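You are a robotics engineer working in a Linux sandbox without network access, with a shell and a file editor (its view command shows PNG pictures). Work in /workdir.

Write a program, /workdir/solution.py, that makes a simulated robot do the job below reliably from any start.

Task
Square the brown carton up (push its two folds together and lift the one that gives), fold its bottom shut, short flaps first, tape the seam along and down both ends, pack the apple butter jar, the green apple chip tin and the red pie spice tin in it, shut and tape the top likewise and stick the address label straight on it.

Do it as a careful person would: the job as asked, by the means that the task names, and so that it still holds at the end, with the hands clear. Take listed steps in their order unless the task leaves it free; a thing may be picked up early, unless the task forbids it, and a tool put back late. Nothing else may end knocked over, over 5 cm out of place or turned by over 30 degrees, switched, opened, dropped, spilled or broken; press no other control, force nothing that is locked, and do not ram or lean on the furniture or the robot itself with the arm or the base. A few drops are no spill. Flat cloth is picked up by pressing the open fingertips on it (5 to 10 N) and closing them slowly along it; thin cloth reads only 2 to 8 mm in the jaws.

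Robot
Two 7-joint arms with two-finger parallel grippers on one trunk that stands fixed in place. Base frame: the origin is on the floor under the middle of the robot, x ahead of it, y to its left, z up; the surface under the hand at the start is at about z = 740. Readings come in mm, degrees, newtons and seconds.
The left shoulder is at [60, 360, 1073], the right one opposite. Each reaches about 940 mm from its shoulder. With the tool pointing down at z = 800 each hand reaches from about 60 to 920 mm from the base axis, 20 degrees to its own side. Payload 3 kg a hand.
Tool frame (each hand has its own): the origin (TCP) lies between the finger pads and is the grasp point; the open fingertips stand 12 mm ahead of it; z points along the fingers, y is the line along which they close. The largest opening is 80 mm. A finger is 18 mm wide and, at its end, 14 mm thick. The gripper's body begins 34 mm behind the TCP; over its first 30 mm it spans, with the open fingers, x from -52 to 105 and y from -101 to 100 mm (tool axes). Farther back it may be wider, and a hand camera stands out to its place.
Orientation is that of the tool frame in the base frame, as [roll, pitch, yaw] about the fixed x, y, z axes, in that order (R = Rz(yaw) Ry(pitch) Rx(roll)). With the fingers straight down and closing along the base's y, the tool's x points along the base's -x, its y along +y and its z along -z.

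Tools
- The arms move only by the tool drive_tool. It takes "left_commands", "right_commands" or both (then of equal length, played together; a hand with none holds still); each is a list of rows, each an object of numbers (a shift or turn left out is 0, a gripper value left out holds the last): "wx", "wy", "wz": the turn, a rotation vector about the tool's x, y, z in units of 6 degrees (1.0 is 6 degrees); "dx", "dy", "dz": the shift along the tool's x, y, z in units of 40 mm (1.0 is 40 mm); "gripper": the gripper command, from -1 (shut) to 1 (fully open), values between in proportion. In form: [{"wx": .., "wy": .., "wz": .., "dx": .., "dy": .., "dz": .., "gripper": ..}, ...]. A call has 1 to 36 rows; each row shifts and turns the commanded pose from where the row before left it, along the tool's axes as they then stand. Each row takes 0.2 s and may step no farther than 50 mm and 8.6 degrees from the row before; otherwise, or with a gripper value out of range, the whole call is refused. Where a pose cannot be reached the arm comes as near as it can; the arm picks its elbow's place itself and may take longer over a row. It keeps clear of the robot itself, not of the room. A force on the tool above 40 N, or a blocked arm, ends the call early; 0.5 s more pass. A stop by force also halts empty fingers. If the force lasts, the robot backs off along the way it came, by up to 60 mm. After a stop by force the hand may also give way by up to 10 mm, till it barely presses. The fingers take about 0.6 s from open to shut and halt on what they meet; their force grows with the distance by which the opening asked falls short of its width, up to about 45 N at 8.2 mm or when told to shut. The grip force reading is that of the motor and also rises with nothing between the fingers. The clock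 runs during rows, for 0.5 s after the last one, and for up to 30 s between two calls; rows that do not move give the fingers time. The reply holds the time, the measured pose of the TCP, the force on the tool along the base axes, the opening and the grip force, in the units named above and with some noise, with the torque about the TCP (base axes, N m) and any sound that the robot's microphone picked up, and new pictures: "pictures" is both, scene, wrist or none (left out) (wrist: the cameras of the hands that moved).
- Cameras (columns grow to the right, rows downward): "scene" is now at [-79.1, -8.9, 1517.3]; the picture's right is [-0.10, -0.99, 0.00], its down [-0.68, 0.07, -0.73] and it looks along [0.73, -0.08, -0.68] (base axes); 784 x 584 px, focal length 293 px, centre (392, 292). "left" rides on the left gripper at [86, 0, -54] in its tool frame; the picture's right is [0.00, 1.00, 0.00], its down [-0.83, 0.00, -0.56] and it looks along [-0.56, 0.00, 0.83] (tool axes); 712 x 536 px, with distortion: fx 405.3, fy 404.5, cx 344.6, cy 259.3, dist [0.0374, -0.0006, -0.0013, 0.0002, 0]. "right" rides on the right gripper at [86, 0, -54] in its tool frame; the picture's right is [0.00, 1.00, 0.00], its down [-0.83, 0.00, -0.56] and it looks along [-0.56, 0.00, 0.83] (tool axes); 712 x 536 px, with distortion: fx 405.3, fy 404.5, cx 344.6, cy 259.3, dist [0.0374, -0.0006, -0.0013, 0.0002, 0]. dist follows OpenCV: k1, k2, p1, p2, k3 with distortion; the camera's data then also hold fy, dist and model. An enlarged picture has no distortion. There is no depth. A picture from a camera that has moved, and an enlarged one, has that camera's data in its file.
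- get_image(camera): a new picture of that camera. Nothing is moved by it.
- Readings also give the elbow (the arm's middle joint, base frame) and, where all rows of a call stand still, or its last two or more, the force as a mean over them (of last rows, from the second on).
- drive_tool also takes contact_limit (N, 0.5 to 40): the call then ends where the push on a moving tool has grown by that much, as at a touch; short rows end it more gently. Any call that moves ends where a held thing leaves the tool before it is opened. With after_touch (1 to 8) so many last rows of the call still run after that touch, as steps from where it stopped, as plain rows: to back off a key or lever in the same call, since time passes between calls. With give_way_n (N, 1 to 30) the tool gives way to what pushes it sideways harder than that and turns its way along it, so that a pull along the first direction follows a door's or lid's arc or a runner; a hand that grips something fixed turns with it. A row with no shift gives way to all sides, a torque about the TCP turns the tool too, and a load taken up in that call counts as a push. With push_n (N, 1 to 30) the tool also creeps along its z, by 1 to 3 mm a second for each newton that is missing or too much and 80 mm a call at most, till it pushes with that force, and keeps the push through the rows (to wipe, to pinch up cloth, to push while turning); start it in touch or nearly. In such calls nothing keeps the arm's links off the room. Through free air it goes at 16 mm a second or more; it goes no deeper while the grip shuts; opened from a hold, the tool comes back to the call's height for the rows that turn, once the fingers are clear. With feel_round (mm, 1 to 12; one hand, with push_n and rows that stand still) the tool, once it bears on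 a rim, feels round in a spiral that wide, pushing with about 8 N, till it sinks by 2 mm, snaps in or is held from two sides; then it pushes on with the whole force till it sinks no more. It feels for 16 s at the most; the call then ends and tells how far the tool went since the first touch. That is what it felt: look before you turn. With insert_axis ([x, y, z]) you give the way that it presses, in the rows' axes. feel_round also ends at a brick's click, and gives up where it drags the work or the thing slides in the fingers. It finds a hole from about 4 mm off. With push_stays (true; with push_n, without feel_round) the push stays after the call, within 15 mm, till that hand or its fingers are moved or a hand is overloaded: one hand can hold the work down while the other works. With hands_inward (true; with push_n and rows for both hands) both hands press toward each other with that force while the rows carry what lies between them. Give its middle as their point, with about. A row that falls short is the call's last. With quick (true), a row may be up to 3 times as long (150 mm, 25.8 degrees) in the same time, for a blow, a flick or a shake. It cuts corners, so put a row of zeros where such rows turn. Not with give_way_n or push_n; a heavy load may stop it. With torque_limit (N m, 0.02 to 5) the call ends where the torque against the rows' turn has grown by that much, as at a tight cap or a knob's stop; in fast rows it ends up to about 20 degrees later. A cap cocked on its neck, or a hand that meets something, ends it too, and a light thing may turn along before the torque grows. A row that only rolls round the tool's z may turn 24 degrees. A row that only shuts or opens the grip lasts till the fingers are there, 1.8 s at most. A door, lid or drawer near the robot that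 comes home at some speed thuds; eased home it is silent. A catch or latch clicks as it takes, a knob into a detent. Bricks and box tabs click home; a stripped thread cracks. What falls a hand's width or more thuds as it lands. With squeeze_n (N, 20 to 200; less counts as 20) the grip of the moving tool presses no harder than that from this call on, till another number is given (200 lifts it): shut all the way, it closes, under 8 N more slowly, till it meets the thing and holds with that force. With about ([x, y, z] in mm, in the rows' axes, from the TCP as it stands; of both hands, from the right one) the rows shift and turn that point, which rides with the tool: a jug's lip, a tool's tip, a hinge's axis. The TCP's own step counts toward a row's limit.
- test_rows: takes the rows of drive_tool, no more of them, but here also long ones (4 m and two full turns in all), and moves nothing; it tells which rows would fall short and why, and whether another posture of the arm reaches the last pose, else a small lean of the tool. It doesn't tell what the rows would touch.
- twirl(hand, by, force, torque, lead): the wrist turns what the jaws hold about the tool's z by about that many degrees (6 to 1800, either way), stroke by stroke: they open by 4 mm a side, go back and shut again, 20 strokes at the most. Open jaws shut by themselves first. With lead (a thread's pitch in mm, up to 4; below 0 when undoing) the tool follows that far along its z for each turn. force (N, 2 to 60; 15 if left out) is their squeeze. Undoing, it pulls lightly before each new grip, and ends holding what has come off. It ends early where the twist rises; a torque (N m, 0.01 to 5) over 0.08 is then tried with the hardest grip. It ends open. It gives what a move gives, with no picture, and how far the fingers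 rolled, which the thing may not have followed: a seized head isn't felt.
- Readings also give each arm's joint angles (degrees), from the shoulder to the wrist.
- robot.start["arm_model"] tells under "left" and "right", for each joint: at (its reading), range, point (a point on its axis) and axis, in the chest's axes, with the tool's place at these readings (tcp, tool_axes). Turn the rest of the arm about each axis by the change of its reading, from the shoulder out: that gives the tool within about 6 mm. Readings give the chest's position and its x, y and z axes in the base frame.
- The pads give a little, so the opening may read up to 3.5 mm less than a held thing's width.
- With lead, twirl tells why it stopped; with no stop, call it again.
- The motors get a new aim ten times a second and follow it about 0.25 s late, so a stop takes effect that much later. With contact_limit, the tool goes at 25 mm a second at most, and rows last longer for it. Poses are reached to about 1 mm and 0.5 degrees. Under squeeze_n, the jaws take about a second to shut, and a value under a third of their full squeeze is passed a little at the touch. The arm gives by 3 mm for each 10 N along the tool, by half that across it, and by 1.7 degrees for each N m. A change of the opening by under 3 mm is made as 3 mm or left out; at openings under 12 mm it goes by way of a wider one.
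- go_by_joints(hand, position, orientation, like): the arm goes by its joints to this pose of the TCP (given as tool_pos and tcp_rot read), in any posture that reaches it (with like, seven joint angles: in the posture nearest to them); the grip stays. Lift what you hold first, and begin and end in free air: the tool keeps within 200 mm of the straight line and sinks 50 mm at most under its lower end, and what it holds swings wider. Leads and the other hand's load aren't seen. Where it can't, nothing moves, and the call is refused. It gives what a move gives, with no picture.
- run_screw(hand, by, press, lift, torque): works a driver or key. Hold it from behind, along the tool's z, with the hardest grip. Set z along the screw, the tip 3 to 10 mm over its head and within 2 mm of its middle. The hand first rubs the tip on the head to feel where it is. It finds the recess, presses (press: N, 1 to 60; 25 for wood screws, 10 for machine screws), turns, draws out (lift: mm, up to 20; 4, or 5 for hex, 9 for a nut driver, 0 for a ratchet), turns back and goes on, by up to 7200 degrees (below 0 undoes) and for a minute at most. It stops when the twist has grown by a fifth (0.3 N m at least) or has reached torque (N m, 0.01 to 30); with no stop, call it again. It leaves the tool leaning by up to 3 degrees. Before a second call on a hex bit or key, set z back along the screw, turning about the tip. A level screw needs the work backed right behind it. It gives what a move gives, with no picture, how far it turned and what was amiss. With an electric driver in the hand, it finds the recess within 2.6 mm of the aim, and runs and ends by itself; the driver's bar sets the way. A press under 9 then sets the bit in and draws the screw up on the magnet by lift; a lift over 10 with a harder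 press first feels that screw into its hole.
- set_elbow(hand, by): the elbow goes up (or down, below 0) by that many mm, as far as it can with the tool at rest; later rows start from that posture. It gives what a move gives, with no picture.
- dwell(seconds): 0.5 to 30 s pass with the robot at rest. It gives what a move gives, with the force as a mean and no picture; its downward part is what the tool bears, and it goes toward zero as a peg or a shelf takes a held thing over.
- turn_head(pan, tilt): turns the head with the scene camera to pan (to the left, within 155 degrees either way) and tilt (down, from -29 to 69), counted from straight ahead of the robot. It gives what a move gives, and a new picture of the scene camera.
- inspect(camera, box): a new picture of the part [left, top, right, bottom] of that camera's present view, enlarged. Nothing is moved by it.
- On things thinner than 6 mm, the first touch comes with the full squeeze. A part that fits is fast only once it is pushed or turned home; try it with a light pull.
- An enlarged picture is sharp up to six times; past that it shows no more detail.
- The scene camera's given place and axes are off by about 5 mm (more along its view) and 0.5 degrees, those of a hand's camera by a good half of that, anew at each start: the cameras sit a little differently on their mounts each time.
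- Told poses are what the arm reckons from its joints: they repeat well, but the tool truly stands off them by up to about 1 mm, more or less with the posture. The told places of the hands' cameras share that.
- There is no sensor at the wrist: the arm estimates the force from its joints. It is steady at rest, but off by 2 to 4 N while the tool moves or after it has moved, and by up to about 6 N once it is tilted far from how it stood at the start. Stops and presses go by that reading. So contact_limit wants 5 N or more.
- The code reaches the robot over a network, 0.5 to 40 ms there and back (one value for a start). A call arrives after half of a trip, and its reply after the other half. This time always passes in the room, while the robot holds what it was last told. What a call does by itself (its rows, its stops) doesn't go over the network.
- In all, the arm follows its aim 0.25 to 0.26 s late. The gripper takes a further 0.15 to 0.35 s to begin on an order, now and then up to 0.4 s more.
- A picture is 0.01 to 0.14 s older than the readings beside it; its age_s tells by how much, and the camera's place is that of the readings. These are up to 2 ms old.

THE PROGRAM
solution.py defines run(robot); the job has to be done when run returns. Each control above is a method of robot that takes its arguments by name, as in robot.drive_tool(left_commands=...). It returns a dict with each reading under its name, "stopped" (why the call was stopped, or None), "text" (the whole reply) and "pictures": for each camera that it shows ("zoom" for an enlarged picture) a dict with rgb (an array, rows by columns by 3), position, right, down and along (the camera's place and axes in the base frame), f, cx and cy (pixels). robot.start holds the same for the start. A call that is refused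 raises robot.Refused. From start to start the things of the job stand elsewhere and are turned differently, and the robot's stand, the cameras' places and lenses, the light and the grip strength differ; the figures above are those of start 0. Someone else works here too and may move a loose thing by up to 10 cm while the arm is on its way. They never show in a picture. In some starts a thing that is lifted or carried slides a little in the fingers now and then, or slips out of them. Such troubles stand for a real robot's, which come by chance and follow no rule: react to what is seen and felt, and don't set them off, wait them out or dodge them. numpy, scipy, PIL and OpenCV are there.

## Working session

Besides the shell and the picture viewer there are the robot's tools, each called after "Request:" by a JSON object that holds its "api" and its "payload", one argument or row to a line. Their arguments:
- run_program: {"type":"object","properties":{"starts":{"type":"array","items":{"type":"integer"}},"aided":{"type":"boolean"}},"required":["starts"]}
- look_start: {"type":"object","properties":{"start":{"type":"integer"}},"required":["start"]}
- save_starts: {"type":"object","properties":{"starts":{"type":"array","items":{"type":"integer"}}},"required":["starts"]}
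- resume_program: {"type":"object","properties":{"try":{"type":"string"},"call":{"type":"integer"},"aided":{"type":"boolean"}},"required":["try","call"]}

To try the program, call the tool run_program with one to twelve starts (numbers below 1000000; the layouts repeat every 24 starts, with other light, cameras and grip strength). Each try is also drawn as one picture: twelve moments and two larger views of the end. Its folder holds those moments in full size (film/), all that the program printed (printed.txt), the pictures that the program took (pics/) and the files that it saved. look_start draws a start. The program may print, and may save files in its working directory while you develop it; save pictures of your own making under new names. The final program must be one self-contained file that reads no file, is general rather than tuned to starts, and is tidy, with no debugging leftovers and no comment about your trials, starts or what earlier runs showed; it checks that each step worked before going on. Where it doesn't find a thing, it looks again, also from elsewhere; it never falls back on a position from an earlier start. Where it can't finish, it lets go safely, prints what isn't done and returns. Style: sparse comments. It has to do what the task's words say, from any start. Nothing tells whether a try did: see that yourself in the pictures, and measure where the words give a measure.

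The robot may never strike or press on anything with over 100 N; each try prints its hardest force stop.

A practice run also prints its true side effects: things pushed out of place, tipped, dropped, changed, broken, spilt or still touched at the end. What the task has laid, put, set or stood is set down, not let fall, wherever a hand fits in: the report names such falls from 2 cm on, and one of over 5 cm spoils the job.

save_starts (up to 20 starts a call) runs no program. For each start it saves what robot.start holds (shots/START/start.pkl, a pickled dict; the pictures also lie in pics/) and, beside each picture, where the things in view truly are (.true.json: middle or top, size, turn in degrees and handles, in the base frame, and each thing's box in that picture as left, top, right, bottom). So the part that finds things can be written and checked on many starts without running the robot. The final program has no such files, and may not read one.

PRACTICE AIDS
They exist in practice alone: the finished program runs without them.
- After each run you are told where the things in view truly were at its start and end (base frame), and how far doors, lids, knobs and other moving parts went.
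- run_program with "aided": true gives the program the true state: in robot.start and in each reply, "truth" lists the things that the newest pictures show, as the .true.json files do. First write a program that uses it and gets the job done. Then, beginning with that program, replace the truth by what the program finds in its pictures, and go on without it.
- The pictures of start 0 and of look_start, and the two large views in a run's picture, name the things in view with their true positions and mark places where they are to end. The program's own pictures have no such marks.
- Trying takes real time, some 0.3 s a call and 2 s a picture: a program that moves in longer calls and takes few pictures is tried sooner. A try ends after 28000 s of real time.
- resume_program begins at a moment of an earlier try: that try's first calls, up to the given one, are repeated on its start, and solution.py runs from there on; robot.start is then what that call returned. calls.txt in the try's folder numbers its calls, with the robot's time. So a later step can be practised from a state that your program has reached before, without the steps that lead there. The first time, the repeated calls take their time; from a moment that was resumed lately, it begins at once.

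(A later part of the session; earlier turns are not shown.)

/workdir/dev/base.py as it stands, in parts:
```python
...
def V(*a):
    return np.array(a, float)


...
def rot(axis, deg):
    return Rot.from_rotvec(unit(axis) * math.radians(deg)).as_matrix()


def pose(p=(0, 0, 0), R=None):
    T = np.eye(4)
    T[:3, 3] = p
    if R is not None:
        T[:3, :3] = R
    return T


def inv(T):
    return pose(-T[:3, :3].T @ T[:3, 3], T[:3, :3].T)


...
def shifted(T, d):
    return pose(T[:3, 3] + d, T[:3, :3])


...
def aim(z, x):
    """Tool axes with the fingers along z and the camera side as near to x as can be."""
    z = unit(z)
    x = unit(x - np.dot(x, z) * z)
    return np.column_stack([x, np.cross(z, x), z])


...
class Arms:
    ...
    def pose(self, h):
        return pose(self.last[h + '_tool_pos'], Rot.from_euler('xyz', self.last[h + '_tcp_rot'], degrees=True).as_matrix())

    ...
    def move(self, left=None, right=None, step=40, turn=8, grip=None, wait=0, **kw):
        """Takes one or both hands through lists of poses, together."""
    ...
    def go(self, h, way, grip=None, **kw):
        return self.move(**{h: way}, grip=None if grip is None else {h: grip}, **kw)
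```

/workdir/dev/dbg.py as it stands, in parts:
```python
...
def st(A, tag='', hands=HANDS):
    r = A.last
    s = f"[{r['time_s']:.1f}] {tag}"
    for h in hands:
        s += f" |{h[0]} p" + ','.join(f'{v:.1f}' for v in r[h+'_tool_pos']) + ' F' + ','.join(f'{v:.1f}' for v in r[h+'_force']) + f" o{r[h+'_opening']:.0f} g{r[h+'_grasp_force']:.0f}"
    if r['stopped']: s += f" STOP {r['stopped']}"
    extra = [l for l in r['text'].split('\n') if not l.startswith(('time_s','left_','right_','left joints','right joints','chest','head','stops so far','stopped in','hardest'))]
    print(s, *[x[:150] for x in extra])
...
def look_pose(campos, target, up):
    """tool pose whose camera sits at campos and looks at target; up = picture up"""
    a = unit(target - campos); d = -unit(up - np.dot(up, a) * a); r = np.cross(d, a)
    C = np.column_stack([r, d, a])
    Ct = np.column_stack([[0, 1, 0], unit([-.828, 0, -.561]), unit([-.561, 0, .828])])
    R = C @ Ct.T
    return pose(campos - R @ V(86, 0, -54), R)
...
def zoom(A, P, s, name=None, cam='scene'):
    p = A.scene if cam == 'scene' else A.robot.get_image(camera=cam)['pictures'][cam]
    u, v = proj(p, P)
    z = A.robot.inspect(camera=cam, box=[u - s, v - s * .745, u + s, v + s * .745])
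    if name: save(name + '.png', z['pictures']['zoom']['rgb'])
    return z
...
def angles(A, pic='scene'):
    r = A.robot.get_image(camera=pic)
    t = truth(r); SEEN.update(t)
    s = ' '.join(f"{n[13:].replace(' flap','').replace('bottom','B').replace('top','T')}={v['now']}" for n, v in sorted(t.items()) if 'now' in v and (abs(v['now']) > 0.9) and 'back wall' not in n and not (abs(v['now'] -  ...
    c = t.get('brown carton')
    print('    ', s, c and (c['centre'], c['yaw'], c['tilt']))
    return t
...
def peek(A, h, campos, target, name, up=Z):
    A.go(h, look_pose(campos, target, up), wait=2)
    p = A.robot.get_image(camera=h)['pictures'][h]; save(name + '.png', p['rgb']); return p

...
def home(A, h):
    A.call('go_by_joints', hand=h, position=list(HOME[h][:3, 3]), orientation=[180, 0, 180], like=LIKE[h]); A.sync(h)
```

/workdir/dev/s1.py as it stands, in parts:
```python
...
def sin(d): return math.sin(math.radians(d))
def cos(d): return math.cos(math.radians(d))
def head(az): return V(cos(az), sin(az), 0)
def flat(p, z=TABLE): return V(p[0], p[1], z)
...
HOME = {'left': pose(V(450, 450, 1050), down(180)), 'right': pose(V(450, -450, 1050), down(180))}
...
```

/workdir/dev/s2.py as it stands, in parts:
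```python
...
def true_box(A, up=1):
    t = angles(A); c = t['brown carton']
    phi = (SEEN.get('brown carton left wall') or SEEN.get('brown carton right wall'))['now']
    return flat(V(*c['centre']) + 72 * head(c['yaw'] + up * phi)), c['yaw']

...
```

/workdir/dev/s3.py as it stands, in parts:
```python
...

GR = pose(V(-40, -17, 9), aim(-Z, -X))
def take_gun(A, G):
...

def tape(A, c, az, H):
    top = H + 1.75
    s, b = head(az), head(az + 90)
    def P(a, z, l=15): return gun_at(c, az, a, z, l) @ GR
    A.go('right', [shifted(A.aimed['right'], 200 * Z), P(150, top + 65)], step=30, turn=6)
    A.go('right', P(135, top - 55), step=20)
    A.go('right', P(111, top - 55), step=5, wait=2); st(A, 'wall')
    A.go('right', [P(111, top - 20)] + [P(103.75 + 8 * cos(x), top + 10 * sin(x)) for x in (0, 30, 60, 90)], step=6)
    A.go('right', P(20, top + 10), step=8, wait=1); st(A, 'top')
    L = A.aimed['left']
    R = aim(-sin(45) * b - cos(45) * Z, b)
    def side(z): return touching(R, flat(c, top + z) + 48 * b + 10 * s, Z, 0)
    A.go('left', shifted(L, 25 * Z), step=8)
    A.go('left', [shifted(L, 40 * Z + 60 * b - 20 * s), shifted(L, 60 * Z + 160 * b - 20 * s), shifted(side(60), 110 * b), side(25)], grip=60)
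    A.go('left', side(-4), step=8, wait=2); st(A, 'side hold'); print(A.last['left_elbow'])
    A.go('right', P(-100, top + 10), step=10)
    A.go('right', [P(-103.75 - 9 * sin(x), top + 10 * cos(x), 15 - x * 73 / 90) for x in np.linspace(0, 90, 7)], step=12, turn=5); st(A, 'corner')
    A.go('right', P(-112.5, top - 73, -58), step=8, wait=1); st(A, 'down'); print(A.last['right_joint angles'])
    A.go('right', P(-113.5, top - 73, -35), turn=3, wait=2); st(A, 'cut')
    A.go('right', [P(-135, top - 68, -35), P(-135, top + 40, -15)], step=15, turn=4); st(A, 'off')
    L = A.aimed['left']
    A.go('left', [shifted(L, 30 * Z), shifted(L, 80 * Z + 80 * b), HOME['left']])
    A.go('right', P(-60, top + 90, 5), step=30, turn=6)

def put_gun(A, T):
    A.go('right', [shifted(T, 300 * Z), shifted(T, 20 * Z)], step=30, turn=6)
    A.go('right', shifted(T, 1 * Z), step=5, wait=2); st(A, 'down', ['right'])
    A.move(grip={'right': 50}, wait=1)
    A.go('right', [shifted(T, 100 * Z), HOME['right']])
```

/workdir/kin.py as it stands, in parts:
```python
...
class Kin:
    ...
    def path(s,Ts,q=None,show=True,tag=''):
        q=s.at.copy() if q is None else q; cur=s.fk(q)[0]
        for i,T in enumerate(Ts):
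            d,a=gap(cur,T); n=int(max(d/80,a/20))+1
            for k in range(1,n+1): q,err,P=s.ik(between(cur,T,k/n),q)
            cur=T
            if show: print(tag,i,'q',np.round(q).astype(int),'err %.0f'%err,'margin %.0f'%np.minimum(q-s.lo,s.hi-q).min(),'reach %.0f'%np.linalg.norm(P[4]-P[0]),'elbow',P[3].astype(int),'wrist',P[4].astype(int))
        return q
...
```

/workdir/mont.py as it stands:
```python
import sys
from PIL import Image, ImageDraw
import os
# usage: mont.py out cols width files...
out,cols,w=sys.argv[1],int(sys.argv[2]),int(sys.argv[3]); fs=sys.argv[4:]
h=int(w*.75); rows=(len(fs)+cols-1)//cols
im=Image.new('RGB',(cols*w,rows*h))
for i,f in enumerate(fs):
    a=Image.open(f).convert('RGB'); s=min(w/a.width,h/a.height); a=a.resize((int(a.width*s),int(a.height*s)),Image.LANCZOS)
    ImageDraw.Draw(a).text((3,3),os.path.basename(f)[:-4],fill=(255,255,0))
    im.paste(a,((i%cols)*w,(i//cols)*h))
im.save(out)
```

Request:
{"api": "run_program", "payload": {
  "starts": [0,1,2,4,5,9],
  "aided": true
}}

```text
start 0: the program ran to its end; ended at 14 s after 17 calls; force stops 0; side effects: none; picture: runs/036_start0/film.png
truly, at the start (base frame, mm): brown carton middle [646.0, -33.0, 742.0], turned -85.0 degrees; apple butter jar middle [726.0, 272.0, 773.0], turned 1.0 degrees; brown carton inside top [601.0, -38.0, 813.0], turned -85.0 degrees; green apple chip tin middle [732.0, 158.0, 775.0], turned -71.0 degrees; red pie spice tin middle [810.0, 46.0, 767.0], turned 113.0 degrees; address label middle [626.0, -371.0, 815.0], turned -71.0 degrees; brown carton back bottom flap middle [573.0, -181.0, 751.0], turned to 0.0 degrees (shut 90.0, open 0.0); label feeder middle [650.0, -362.0, 777.0], turned -71.0 degrees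; brown carton back wall middle [659.0, -173.0, 751.0], turned to 178.0 degrees (shut 90.0, open 0.0); brown carton left bottom flap middle [561.0, -11.0, 748.0], turned to 0.0 degrees (shut 90.0, open 0.0); brown carton left wall middle [643.0, -3.0, 748.0], turned to 2.0 degrees (shut 90.0, open 0.0); brown carton front bottom flap middle [560.0, -42.0, 742.0], turned to 0.0 degrees (shut 90.0, open 0.0); brown carton back top flap middle [745.0, -164.0, 751.0], turned to 0.0 degrees (shut 90.0, open 0.0); brown carton left top flap middle [725.0, 5.0, 748.0], turned to 0.0 degrees (shut 90.0, open 0.0); brown carton front top flap middle [731.0, -25.0, 742.0], turned to 0.0 degrees (shut 90.0, open 0.0)
truly, at the end (base frame, mm): brown carton middle [646.0, -33.0, 742.0], turned -85.0 degrees; apple butter jar middle [726.0, 272.0, 773.0], turned 1.0 degrees; brown carton inside top [601.0, -38.0, 813.0], turned -85.0 degrees; green apple chip tin middle [732.0, 158.0, 775.0], turned -71.0 degrees; red pie spice tin middle [810.0, 46.0, 767.0], turned 113.0 degrees; address label middle [626.0, -371.0, 815.0], turned -71.0 degrees; label feeder middle [650.0, -362.0, 777.0], turned -71.0 degrees; brown carton left top flap middle [725.0, 5.0, 748.0], turned to 0.0 degrees (shut 90.0, open 0.0); brown carton left wall middle [643.0, -3.0, 748.0], turned to 2.0 degrees (shut 90.0, open 0.0); brown carton front top flap middle [731.0, -25.0, 742.0], turned to 0.0 degrees (shut 90.0, open 0.0); brown carton right bottom flap middle [580.0, -210.0, 744.0], turned to -0.0 degrees (shut 90.0, open 0.0); brown carton right wall middle [662.0, -203.0, 744.0], turned to 2.0 degrees (shut 90.0, open 0.0); brown carton back bottom flap middle [573.0, -181.0, 751.0], turned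 to 0.0 degrees (shut 90.0, open 0.0); brown carton back wall middle [659.0, -173.0, 751.0], turned to 178.0 degrees (shut 90.0, open 0.0); brown carton left bottom flap middle [561.0, -11.0, 748.0], turned to 0.0 degrees (shut 90.0, open 0.0); red tape gun middle [732.0, -526.0, 769.0], turned -7.0 degrees
truly, parts that move: brown carton back bottom flap turns from 90 (shut) to 0 (open) degrees: 0 at the start, 0 to 0 on the way, 0 at the end; brown carton back wall turns from 90 (shut) to 0 (open) degrees: 178 at the start, 178 to 178 on the way, 178 at the end; brown carton left bottom flap turns from 90 (shut) to 0 (open) degrees: 0 at the start, 0 to 0 on the way, 0 at the end; brown carton left wall turns from 90 (shut) to 0 (open) degrees: 2 at the start, 2 to 2 on the way, 2 at the end; brown carton front bottom flap turns from 90 (shut) to 0 (open) degrees: 0 at the start, 0 to 0 on the way, 0 at the end; brown carton back top flap turns from 90 (shut) to 0 (open) degrees: 0 at the start, 0 to 0 on the way, 0 at the end; brown carton left top flap turns from 90 (shut) to 0 (open) degrees: 0 at the start, 0 to 0 on the way, 0 at the end; brown carton front top flap turns from 90 (shut) to 0 (open) degrees: 0 at the start, 0 to 0 on the way, 0 at the end

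start 1: the program crashed; ended at 3 s after 7 calls; force stops 0; side effects: none; picture: runs/036_start1/film.png
truly, at the start (base frame, mm): brown carton middle [730.0, -40.0, 742.0], turned -90.0 degrees; apple butter jar middle [653.0, 194.0, 773.0], turned -56.0 degrees; brown carton inside top [685.0, -40.0, 813.0], turned -90.0 degrees; green apple chip tin middle [687.0, 276.0, 775.0], turned 80.0 degrees; red pie spice tin middle [719.0, 100.0, 767.0], turned -21.0 degrees; address label middle [650.0, -390.0, 815.0], turned -90.0 degrees; brown carton back bottom flap middle [644.0, -180.0, 751.0], turned to 0.0 degrees (shut 90.0, open 0.0); brown carton right bottom flap middle [648.0, -210.0, 744.0], turned to -0.0 degrees (shut 90.0, open 0.0); label feeder middle [676.0, -390.0, 777.0], turned -90.0 degrees; brown carton left bottom flap middle [648.0, -10.0, 748.0], turned to 0.0 degrees (shut 90.0, open 0.0); brown carton back wall middle [730.0, -180.0, 751.0], turned to 178.0 degrees (shut 90.0, open 0.0); brown carton left wall middle [730.0, -10.0, 748.0], turned to 2.0 degrees (shut 90.0, open 0.0); brown carton front bottom flap middle [644.0, -40.0, 742.0], turned to 0.0 degrees (shut 90.0, open 0.0)
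truly, at the end (base frame, mm): brown carton middle [730.0, -40.0, 742.0], turned -90.0 degrees; apple butter jar middle [653.0, 194.0, 773.0], turned -56.0 degrees; brown carton inside top [685.0, -40.0, 813.0], turned -90.0 degrees; green apple chip tin middle [687.0, 276.0, 775.0], turned 80.0 degrees; red pie spice tin middle [719.0, 100.0, 767.0], turned -21.0 degrees; address label middle [650.0, -390.0, 815.0], turned -90.0 degrees; label feeder middle [676.0, -390.0, 777.0], turned -90.0 degrees; brown carton right bottom flap middle [648.0, -210.0, 744.0], turned to -0.0 degrees (shut 90.0, open 0.0); brown carton back bottom flap middle [644.0, -180.0, 751.0], turned to 0.0 degrees (shut 90.0, open 0.0)
truly, parts that move: brown carton back bottom flap turns from 90 (shut) to 0 (open) degrees: 0 at the start, 0 to 0 on the way, 0 at the end; brown carton right bottom flap turns from 90 (shut) to 0 (open) degrees: -0 at the start, -0 to -0 on the way, -0 at the end; brown carton left bottom flap turns from 90 (shut) to 0 (open) degrees: 0 at the start, 0 to 0 on the way, 0 at the end; brown carton back wall turns from 90 (shut) to 0 (open) degrees: 178 at the start, 178 to 178 on the way, 178 at the end; brown carton left wall turns from 90 (shut) to 0 (open) degrees: 2 at the start, 2 to 2 on the way, 2 at the end; brown carton front bottom flap turns from 90 (shut) to 0 (open) degrees: 0 at the start, 0 to 0 on the way, 0 at the end
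Traceback (most recent call last):
  File "solution.py", line 302, in run
    g = (P('red tape gun') + P('label feeder')) / 2
         ~^^^^^^^^^^^^^^^^
  File "solution.py", line 300, in P
    def P(n): return V(*(T[n].get('centre') or T[n]['top']))
                         ~^^^
KeyError: 'red tape gun'

start 2: the program crashed; ended at 4 s after 7 calls; force stops 0; side effects: none; picture: runs/036_start2/film.png
truly, at the start (base frame, mm): brown carton middle [658.0, 51.0, 742.0], turned -65.0 degrees; apple butter jar middle [588.0, 221.0, 773.0], turned -140.0 degrees; brown carton inside top [618.0, 32.0, 813.0], turned -65.0 degrees; green apple chip tin middle [638.0, 328.0, 775.0], turned 119.0 degrees; red pie spice tin middle [732.0, 236.0, 767.0], turned 157.0 degrees; address label middle [673.0, -275.0, 815.0], turned -77.0 degrees; brown carton back bottom flap middle [638.0, -113.0, 751.0], turned to 0.0 degrees (shut 90.0, open 0.0); label feeder middle [698.0, -269.0, 777.0], turned -77.0 degrees; brown carton back wall middle [716.0, -77.0, 751.0], turned to 178.0 degrees (shut 90.0, open 0.0); brown carton front bottom flap middle [580.0, 15.0, 742.0], turned to 0.0 degrees (shut 90.0, open 0.0); brown carton left bottom flap middle [571.0, 44.0, 748.0], turned to 0.0 degrees (shut 90.0, open 0.0); brown carton back top flap middle [795.0, -41.0, 751.0], turned to 0.0 degrees (shut 90.0, open 0.0); brown carton left wall middle [646.0, 78.0, 748.0], turned to 2.0 degrees (shut 90.0, open 0.0); brown carton left top flap middle [721.0, 112.0, 748.0], turned to 0.0 degrees (shut 90.0, open 0.0); brown carton front top flap middle [737.0, 87.0, 742.0], turned to 0.0 degrees (shut 90.0, open 0.0); leaflet middle [993.0, -105.0, 873.0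], turned -94.0 degrees
truly, at the end (base frame, mm): brown carton middle [658.0, 51.0, 742.0], turned -65.0 degrees; apple butter jar middle [588.0, 221.0, 773.0], turned -140.0 degrees; brown carton inside top [618.0, 32.0, 813.0], turned -65.0 degrees; green apple chip tin middle [638.0, 328.0, 775.0], turned 119.0 degrees; red pie spice tin middle [732.0, 236.0, 767.0], turned 157.0 degrees; address label middle [673.0, -275.0, 815.0], turned -77.0 degrees; label feeder middle [698.0, -269.0, 777.0], turned -77.0 degrees
truly, parts that move: brown carton back bottom flap turns from 90 (shut) to 0 (open) degrees: 0 at the start, 0 to 0 on the way, 0 at the end; brown carton back wall turns from 90 (shut) to 0 (open) degrees: 178 at the start, 178 to 178 on the way, 178 at the end; brown carton front bottom flap turns from 90 (shut) to 0 (open) degrees: 0 at the start, 0 to 0 on the way, 0 at the end; brown carton left bottom flap turns from 90 (shut) to 0 (open) degrees: 0 at the start, 0 to 0 on the way, 0 at the end; brown carton back top flap turns from 90 (shut) to 0 (open) degrees: 0 at the start, 0 to 0 on the way, 0 at the end; brown carton left wall turns from 90 (shut) to 0 (open) degrees: 2 at the start, 2 to 2 on the way, 2 at the end; brown carton left top flap turns from 90 (shut) to 0 (open) degrees: 0 at the start, 0 to 0 on the way, 0 at the end; brown carton front top flap turns from 90 (shut) to 0 (open) degrees: 0 at the start, 0 to 0 on the way, 0 at the end
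Traceback (most recent call last):
  File "solution.py", line 302, in run
    g = (P('red tape gun') + P('label feeder')) / 2
         ~^^^^^^^^^^^^^^^^
  File "solution.py", line 300, in P
    def P(n): return V(*(T[n].get('centre') or T[n]['top']))
                         ~^^^
KeyError: 'red tape gun'

start 4: the program crashed; ended at 4 s after 7 calls; force stops 0; side effects: none; picture: runs/036_start4/film.png
truly, at the start (base frame, mm): brown carton middle [699.0, -10.0, 742.0], turned -98.0 degrees; apple butter jar middle [664.0, 163.0, 773.0], turned 157.0 degrees; brown carton inside top [655.0, -3.0, 813.0], turned -98.0 degrees; green apple chip tin middle [726.0, 317.0, 775.0], turned 114.0 degrees; red pie spice tin middle [747.0, 179.0, 767.0], turned -142.0 degrees; address label middle [646.0, -312.0, 815.0], turned -94.0 degrees; brown carton back bottom flap middle [594.0, -136.0, 751.0], turned to 0.0 degrees (shut 90.0, open 0.0); brown carton back wall middle [680.0, -148.0, 751.0], turned to 178.0 degrees (shut 90.0, open 0.0); brown carton front bottom flap middle [614.0, 2.0, 742.0], turned to 0.0 degrees (shut 90.0, open 0.0); label feeder middle [672.0, -314.0, 777.0], turned -94.0 degrees; brown carton left bottom flap middle [622.0, 32.0, 748.0], turned to 0.0 degrees (shut 90.0, open 0.0); brown carton back top flap middle [765.0, -160.0, 751.0], turned to 0.0 degrees (shut 90.0, open 0.0); brown carton left wall middle [703.0, 20.0, 748.0], turned to 2.0 degrees (shut 90.0, open 0.0); brown carton front top flap middle [785.0, -21.0, 742.0], turned to 0.0 degrees (shut 90.0, open 0.0); brown carton left top flap middle [785.0, 9.0, 748.0], turned to 0.0 degrees (shut 90.0, open 0.0)
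truly, at the end (base frame, mm): brown carton middle [699.0, -10.0, 742.0], turned -98.0 degrees; apple butter jar middle [664.0, 163.0, 773.0], turned 157.0 degrees; brown carton inside top [655.0, -3.0, 813.0], turned -98.0 degrees; green apple chip tin middle [726.0, 317.0, 775.0], turned 114.0 degrees; red pie spice tin middle [747.0, 179.0, 767.0], turned -142.0 degrees; address label middle [646.0, -312.0, 815.0], turned -94.0 degrees; label feeder middle [672.0, -314.0, 777.0], turned -94.0 degrees; brown carton right bottom flap middle [594.0, -167.0, 744.0], turned to -0.0 degrees (shut 90.0, open 0.0)
truly, parts that move: brown carton back bottom flap turns from 90 (shut) to 0 (open) degrees: 0 at the start, 0 to 0 on the way, 0 at the end; brown carton back wall turns from 90 (shut) to 0 (open) degrees: 178 at the start, 178 to 178 on the way, 178 at the end; brown carton front bottom flap turns from 90 (shut) to 0 (open) degrees: 0 at the start, 0 to 0 on the way, 0 at the end; brown carton left bottom flap turns from 90 (shut) to 0 (open) degrees: 0 at the start, 0 to 0 on the way, 0 at the end; brown carton back top flap turns from 90 (shut) to 0 (open) degrees: 0 at the start, 0 to 0 on the way, 0 at the end; brown carton left wall turns from 90 (shut) to 0 (open) degrees: 2 at the start, 2 to 2 on the way, 2 at the end; brown carton front top flap turns from 90 (shut) to 0 (open) degrees: 0 at the start, 0 to 0 on the way, 0 at the end; brown carton left top flap turns from 90 (shut) to 0 (open) degrees: 0 at the start, 0 to 0 on the way, 0 at the end
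Traceback (most recent call last):
  File "solution.py", line 302, in run
    g = (P('red tape gun') + P('label feeder')) / 2
         ~^^^^^^^^^^^^^^^^
  File "solution.py", line 300, in P
    def P(n): return V(*(T[n].get('centre') or T[n]['top']))
                         ~^^^
KeyError: 'red tape gun'

start 5: the program crashed; ended at 4 s after 7 calls; force stops 0; side effects: none; picture: runs/036_start5/film.png
truly, at the start (base frame, mm): apple butter jar middle [683.0, 303.0, 773.0], turned 45.0 degrees; brown carton inside top [772.0, 41.0, 813.0], turned 172.0 degrees; green apple chip tin middle [787.0, 392.0, 775.0], turned -169.0 degrees; red pie spice tin middle [829.0, 176.0, 767.0], turned 45.0 degrees; address label middle [600.0, -240.0, 815.0], turned -90.0 degrees; brown carton back top flap middle [616.0, -70.0, 751.0], turned to 0.0 degrees (shut 90.0, open 0.0); label feeder middle [626.0, -240.0, 777.0], turned -90.0 degrees; brown carton right top flap middle [586.0, -62.0, 744.0], turned to -0.0 degrees (shut 90.0, open 0.0); brown carton back bottom flap middle [639.0, 101.0, 751.0], turned to 0.0 degrees (shut 90.0, open 0.0); brown carton right bottom flap middle [608.0, 101.0, 744.0], turned to -0.0 degrees (shut 90.0, open 0.0); brown carton back wall middle [627.0, 15.0, 751.0], turned to 178.0 degrees (shut 90.0, open 0.0); brown carton right wall middle [597.0, 19.0, 744.0], turned to 2.0 degrees (shut 90.0, open 0.0); brown carton front top flap middle [754.0, -89.0, 742.0], turned to 0.0 degrees (shut 90.0, open 0.0); brown carton front bottom flap middle [777.0, 82.0, 742.0], turned to 0.0 degrees (shut 90.0, open 0.0); brown carton left top flap middle [785.0, -89.0, 748.0], turned to 0.0 degrees (shut 90.0, open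 0.0); brown carton left bottom flap middle [807.0, 74.0, 748.0], turned to 0.0 degrees (shut 90.0, open 0.0)
truly, at the end (base frame, mm): apple butter jar middle [683.0, 303.0, 773.0], turned 45.0 degrees; brown carton inside top [772.0, 41.0, 813.0], turned 172.0 degrees; green apple chip tin middle [787.0, 392.0, 775.0], turned -169.0 degrees; red pie spice tin middle [829.0, 176.0, 767.0], turned 45.0 degrees; address label middle [600.0, -240.0, 815.0], turned -90.0 degrees; label feeder middle [626.0, -240.0, 777.0], turned -90.0 degrees; red tape gun middle [729.0, -376.0, 769.0], turned 10.0 degrees
truly, parts that move: brown carton back top flap turns from 90 (shut) to 0 (open) degrees: 0 at the start, 0 to 0 on the way, 0 at the end; brown carton right top flap turns from 90 (shut) to 0 (open) degrees: -0 at the start, -0 to -0 on the way, -0 at the end; brown carton back bottom flap turns from 90 (shut) to 0 (open) degrees: 0 at the start, 0 to 0 on the way, 0 at the end; brown carton right bottom flap turns from 90 (shut) to 0 (open) degrees: -0 at the start, -0 to -0 on the way, -0 at the end; brown carton back wall turns from 90 (shut) to 0 (open) degrees: 178 at the start, 178 to 178 on the way, 178 at the end; brown carton right wall turns from 90 (shut) to 0 (open) degrees: 2 at the start, 2 to 2 on the way, 2 at the end; brown carton front top flap turns from 90 (shut) to 0 (open) degrees: 0 at the start, 0 to 0 on the way, 0 at the end; brown carton front bottom flap turns from 90 (shut) to 0 (open) degrees: 0 at the start, 0 to 0 on the way, 0 at the end
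Traceback (most recent call last):
  File "solution.py", line 301, in run
    c = (P('brown carton') + P('brown carton back wall')) / 2 if 'brown carton back wall' in T else P('brown carton')
         ~^^^^^^^^^^^^^^^^
  File "solution.py", line 300, in P
    def P(n): return V(*(T[n].get('centre') or T[n]['top']))
                         ~^^^
KeyError: 'brown carton'

start 9: the program ran to its end; ended at 14 s after 17 calls; force stops 0; side effects: none; picture: runs/036_start9/film.png
truly, at the start (base frame, mm): brown carton middle [608.0, 5.0, 742.0], turned -96.0 degrees; apple butter jar middle [306.0, -37.0, 773.0], turned 36.0 degrees; brown carton inside top [564.0, 9.0, 813.0], turned -96.0 degrees; green apple chip tin middle [480.0, 324.0, 775.0], turned -75.0 degrees; red pie spice tin middle [359.0, 152.0, 767.0], turned -9.0 degrees; address label middle [331.0, -328.0, 815.0], turned -113.0 degrees; brown carton back bottom flap middle [508.0, -126.0, 751.0], turned to 0.0 degrees (shut 90.0, open 0.0); label feeder middle [355.0, -338.0, 777.0], turned -113.0 degrees; brown carton back wall middle [594.0, -134.0, 751.0], turned to 178.0 degrees (shut 90.0, open 0.0); brown carton back top flap middle [680.0, -143.0, 751.0], turned to 0.0 degrees (shut 90.0, open 0.0); brown carton left bottom flap middle [529.0, 43.0, 748.0], turned to 0.0 degrees (shut 90.0, open 0.0); brown carton left wall middle [611.0, 35.0, 748.0], turned to 2.0 degrees (shut 90.0, open 0.0); brown carton front bottom flap middle [522.0, 14.0, 742.0], turned to 0.0 degrees (shut 90.0, open 0.0); brown carton left top flap middle [693.0, 26.0, 748.0], turned to 0.0 degrees (shut 90.0, open 0.0); brown carton front top flap middle [694.0, -4.0, 742.0], turned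 to 0.0 degrees (shut 90.0, open 0.0); red tape gun middle [539.0, -530.0, 769.0], turned 4.0 degrees
truly, at the end (base frame, mm): brown carton middle [608.0, 5.0, 742.0], turned -96.0 degrees; apple butter jar middle [306.0, -37.0, 773.0], turned 36.0 degrees; brown carton inside top [564.0, 9.0, 813.0], turned -96.0 degrees; green apple chip tin middle [480.0, 324.0, 775.0], turned -75.0 degrees; red pie spice tin middle [359.0, 152.0, 767.0], turned -9.0 degrees; address label middle [331.0, -328.0, 815.0], turned -113.0 degrees; label feeder middle [355.0, -338.0, 777.0], turned -113.0 degrees; brown carton left bottom flap middle [529.0, 43.0, 748.0], turned to 0.0 degrees (shut 90.0, open 0.0); brown carton right bottom flap middle [509.0, -156.0, 744.0], turned to -0.0 degrees (shut 90.0, open 0.0); brown carton back bottom flap middle [508.0, -126.0, 751.0], turned to 0.0 degrees (shut 90.0, open 0.0); brown carton front bottom flap middle [522.0, 14.0, 742.0], turned to 0.0 degrees (shut 90.0, open 0.0); brown carton left wall middle [611.0, 35.0, 748.0], turned to 2.0 degrees (shut 90.0, open 0.0); red tape gun middle [539.0, -530.0, 769.0], turned 4.0 degrees; brown carton right wall middle [591.0, -165.0, 744.0], turned to 2.0 degrees (shut 90.0, open 0.0); brown carton left top flap middle [693.0, 26.0, 748.0], turned to 0.0 degrees (shut 90.0, open 0.0); brown carton back wall middle [594.0, -134.0, 751.0], turned to 178.0 degrees (shut 90.0, open 0.0)
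truly, parts that move: brown carton back bottom flap turns from 90 (shut) to 0 (open) degrees: 0 at the start, 0 to 0 on the way, 0 at the end; brown carton back wall turns from 90 (shut) to 0 (open) degrees: 178 at the start, 178 to 178 on the way, 178 at the end; brown carton back top flap turns from 90 (shut) to 0 (open) degrees: 0 at the start, 0 to 0 on the way, 0 at the end; brown carton left bottom flap turns from 90 (shut) to 0 (open) degrees: 0 at the start, 0 to 0 on the way, 0 at the end; brown carton left wall turns from 90 (shut) to 0 (open) degrees: 2 at the start, 2 to 2 on the way, 2 at the end; brown carton front bottom flap turns from 90 (shut) to 0 (open) degrees: 0 at the start, 0 to 0 on the way, 0 at the end; brown carton left top flap turns from 90 (shut) to 0 (open) degrees: 0 at the start, 0 to 0 on the way, 0 at the end; brown carton front top flap turns from 90 (shut) to 0 (open) degrees: 0 at the start, 0 to 0 on the way, 0 at the end
```

```bash
ls /workdir/runs | tail -7
```

```text
035_start3
036_start0
036_start1
036_start2
036_start4
036_start5
036_start9
```

```bash
cd /workdir; ls runs/036_start1/pics; python3 mont.py v/a.png 3 600 runs/036_start1/pics/00[2-7]*.png runs/036_start9/pics/00[2-7]*.png
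```

```text
000_left.json
000_left.png
000_right.json
000_right.png
000_scene.json
000_scene.png
002_scene.json
002_scene.png
003_zoom.json
003_zoom.png
004_zoom.json
004_zoom.png
005_zoom.json
005_zoom.png
006_left.json
006_left.png
007_right.json
007_right.png
```

View /workdir/v/a.png

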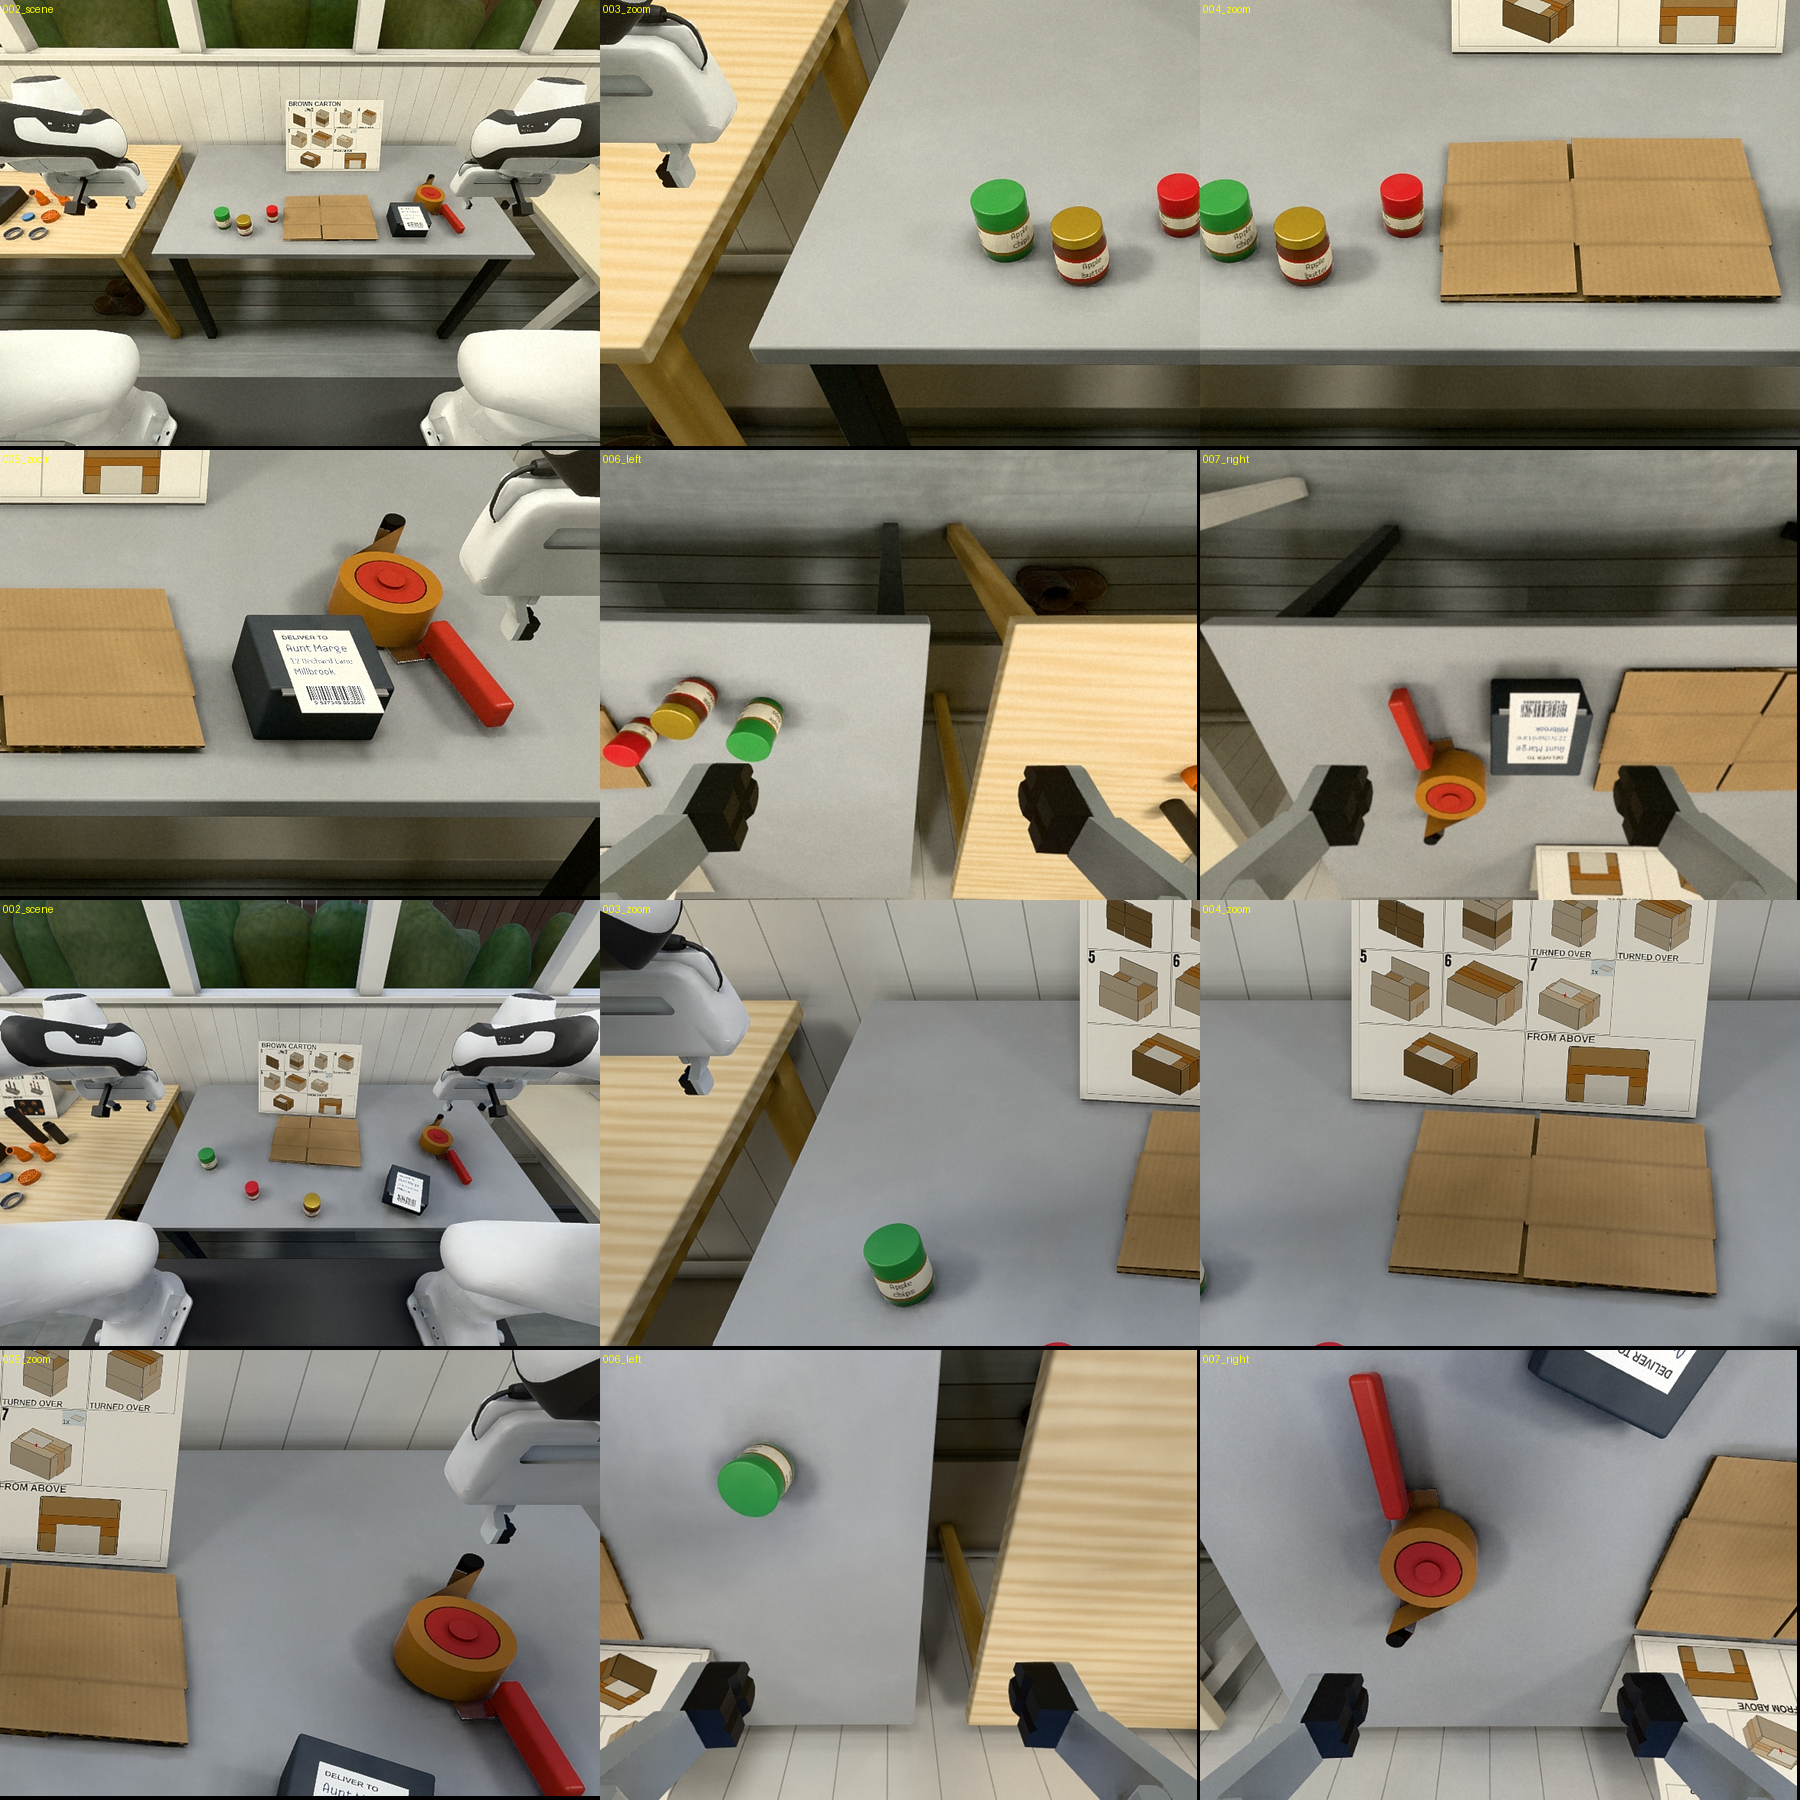

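```bash
cd /workdir; cat dev/r_full.py; cat runs/018_start3/solution.py | sed -n '/^def run/,$p'; cut -c1-170 runs/018_start3/printed.txt | head -14; cat runs/036_start0/pics/003_zoom.json | head -50 | tr -d '\n '; python3 -c "
import cv2; print(cv2.__version__)"; ls runs/036_start0 runs/036_start0/pics
```

```text
def run(robot):
    A = Arms(robot)
    A.move(HOME['left'], HOME['right'])
    A.scene = robot.get_image(camera='scene')['pictures']['scene']
    t = angles(A)
    park(A, t['red pie spice tin']['centre'], 55, V(800, 510, 0))
    park(A, t['apple butter jar']['centre'], 66, V(700, 560, 0))
    c = V(*t['brown carton']['centre']); yaw = t['brown carton']['yaw']
    drag(A, c + 70 * head(yaw), yaw, V(610, -180 + 135 + 170, 0), -90)
    A.move(HOME['left'])
    t = angles(A)['brown carton']
    square(A, flat(t['centre']), head(t['yaw']))
    angles(A)
    zoom(A, V(610, 50, 800), 90, 'q2')
def run(robot):
    A = Arms(robot)
    A.scene = robot.get_image(camera='scene')['pictures']['scene']
    t = angles(A)['brown carton']
    square(A, flat(t['centre']), head(t['yaw']))
    t = angles(A)['brown carton']
    stand_up(A, flat(t['centre']), head(t['yaw']), V(615, 110, 0), 70)
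    U = A.aimed['left']
    A.move(grip={'left': 40}, wait=2)
    A.go('left', [shifted(U, 80 * Z), HOME['left']])
    for n, v in angles(A).items():
        if 'carton' in n: print(n[13:], v.get('centre'), v.get('pivot'))
    zoom(A, V(615, 110, 860), 110, 'q1')
     left wall=2.0 ([616.0, 185.0, 742.0], -91.0, 0)
[64.4] open |l p615.4,169.0,768.5 F0.8,7.1,0.5 o45 g0 |r p612.2,-41.9,901.3 F0.3,-5.0,8.4 o36 g0
     left wall=93.0 right wall=93.0 ([613.0, 54.0, 754.0], -91.0, 7)
[74.0] pushed |r p613.6,-0.8,898.9 F1.7,-3.3,7.6 o36 g0
     left wall=103.3 right wall=103.3 ([614.0, 54.0, 742.0], -91.0, 0)
[79.1] stop |r p613.7,63.9,858.0 F-2.4,-2.1,8.5 o36 g0
     left wall=135.0 right wall=135.0 ([613.0, 49.0, 742.0], -91.0, 0)
102.30455338350305 107.31768087294017
     left wall=91.8 right wall=91.8 ([613.0, 46.0, 742.0], -91.0, 0)
     left wall=91.8 ([613.0, 46.0, 742.0], -91.0, 0)
[109.9] pinched |l p516.9,47.2,902.3 F2.4,-2.7,1.6 o4 g30
     back B=-13.4 front T=1.7 left wall=91.7 right wall=91.7 ([612.0, 46.0, 743.0], -91.0, 2)
[115.7] hang |l p639.2,176.6,1018.6 F-0.4,-0.7,-0.7 o3 g30
     back B=-2.3 left wall=88.0 right wall=88.0 ([581.0, 47.0, 910.0], -20.0, 87)
{"position":[-80.1,-0.2,1514.5],"right":[-0.0015,-1.0,0.0],"down":[-0.7071,0.001,-0.7071],"along":[0.7071,-0.001,-0.7071],"f":1044.8,"cx":768.6,"cy":308.6,"age_s":0.028}4.12.0
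runs/036_start0:
calls.txt
film
film.png
pics
printed.txt
solution.py
truth.json

runs/036_start0/pics:
000_left.json
000_left.png
000_right.json
000_right.png
000_scene.json
000_scene.png
002_scene.json
002_scene.png
003_zoom.json
003_zoom.png
004_zoom.json
004_zoom.png
005_zoom.json
005_zoom.png
006_left.json
006_left.png
007_right.json
007_right.png
009_left.json
009_left.png
012_left.json
012_left.png
014_left.json
014_left.png
015_right.json
015_right.png
017_left.json
017_left.png
018_right.json
018_right.png
```

```bash
cd /workdir
cd dev; python3 - <<'EOF'
s=open('s3.py').read()
a=s.index("GR = pose(V(-40, -17, 9)"); b=s.index("def tape(")
s=s[:a]+'''GR = pose(V(-40, -17, 4), aim(V(sin(17), 0, -cos(17)), -X))
def slide_gun(A, G, d):
    T = G @ pose(V(-45, -17, 13), aim(-Z, -X))
    A.go('right', [shifted(T, 130 * Z), shifted(T, 40 * Z)], grip=50)
    A.go('right', T, step=12, wait=1); st(A, 'at gun', ['right'])
    A.move(grip={'right': 0}, wait=1)
    A.go('right', [shifted(T, 1.5 * Z), shifted(T, d + 1.5 * Z), shifted(T, d)], step=12, wait=1); st(A, 'slid', ['right'])
    A.move(grip={'right': 50}, wait=1)
    A.go('right', shifted(T, d + 40 * Z))
    return shifted(G, d)

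def take_gun(A, G):
    T = G @ GR
    A.go('right', shifted(T, 40 * Z), grip=50)
    A.go('right', T, step=12, wait=2); st(A, 'at gun', ['right']); print(A.last['right_torque'], angles(A, 'right').get('red tape gun'))
    A.move(grip={'right': 0}, wait=2); st(A, 'gripped', ['right'])
    A.go('right', shifted(T, 120 * Z), step=15, wait=2); st(A, 'lifted', ['right'])
    t = angles(A, 'right').get('red tape gun') or angles(A).get('red tape gun'); print(t, (A.pose('right') @ inv(GR))[:3, 3])
    return T

'''+s[b:]
s=s.replace("""    A.go('right', P(135, top - 55), step=20)
""","""    A.go('right', P(135, top - 55), step=20, wait=2); st(A, 'beside', ['right']); t = angles(A).get('red tape gun'); print(t, (A.pose('right') @ inv(GR))[:3, 3])
""")
open('s3.py','w').write(s)
EOF
cat > r.py <<'EOF'
def run(robot):
    A = Arms(robot)
    A.scene = robot.get_image(camera='scene')['pictures']['scene']
    A.aimed['left'] = shifted(A.aimed['left'], -4 * Z)
    H = 844
    G = pose(V(732, -375, 769), rot(Z, 10))
    G = slide_gun(A, G, -50 * G[:3, 1]); print(G[:3, 3])
    T = take_gun(A, G)
    c, yaw = true_box(A, -1); az = yaw - 180
    tape(A, c, az, H)
    put_gun(A, T)
    home(A, 'left'); home(A, 'right')
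    c, yaw = true_box(A, -1); az = yaw - 180
    zoom(A, flat(c, 830), 55, 'q0')
    s = head(az)
    peek(A, 'right', V(440, -330, 860), V(560, -240, 800), 'q1', -Z)
    peek(A, 'right', V(520, -420, 880), V(560, -240, 800), 'q2', -Z)
    A.move(right=HOME['right'])
EOF
./mk.sh base.py dbg.py s1.py s2.py s3.py r.py; cd ..; python3 - <<'EOF'
import sys; sys.path.insert(0,'/workdir')
from kin import *
exec(open('dev/dbg.py').read().split('SEEN')[0]); exec(open('dev/s1.py').read())
for cp in (V(440,-330,860),V(520,-420,880)):
  for up in (Z,-Z):
    T=look_pose(cp,V(560,-240,800),up); print(T[:3,3],T[:3,2],T[:3,0])
EOF
```

```text
[ 496.9 -287.3  787.5] [0.8 0.6 0.2] [-0.2 -0.1  1. ]
[ 521.2 -269.1  863.5] [ 0.4  0.3 -0.8] [-0.7 -0.5 -0.6]
[ 535.  -352.7  805.5] [0.2 1.  0.2] [-0.  -0.2  1. ]
[ 542.  -320.9  880.5] [ 0.1  0.5 -0.8] [-0.2 -0.8 -0.5]
```

```bash
cd /workdir/dev; sed -i '/peek(/d' r.py; ./mk.sh base.py dbg.py s1.py s2.py s3.py r.py; cd ..; python3 mont.py v/a.png 2 712 runs/036_start0/pics/018_right.png runs/036_start9/pics/018_right.png
```

```text
Traceback (most recent call last):
  File "/workdir/mont.py", line 9, in <module>
    a=Image.open(f).convert('RGB'); s=min(w/a.width,h/a.height); a=a.resize((int(a.width*s),int(a.height*s)),Image.LANCZOS)
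      ~~~~~~~~~~^^^
FileNotFoundError: [Errno 2] No such file or directory: 'runs/036_start9/pics/018_right.png'
```

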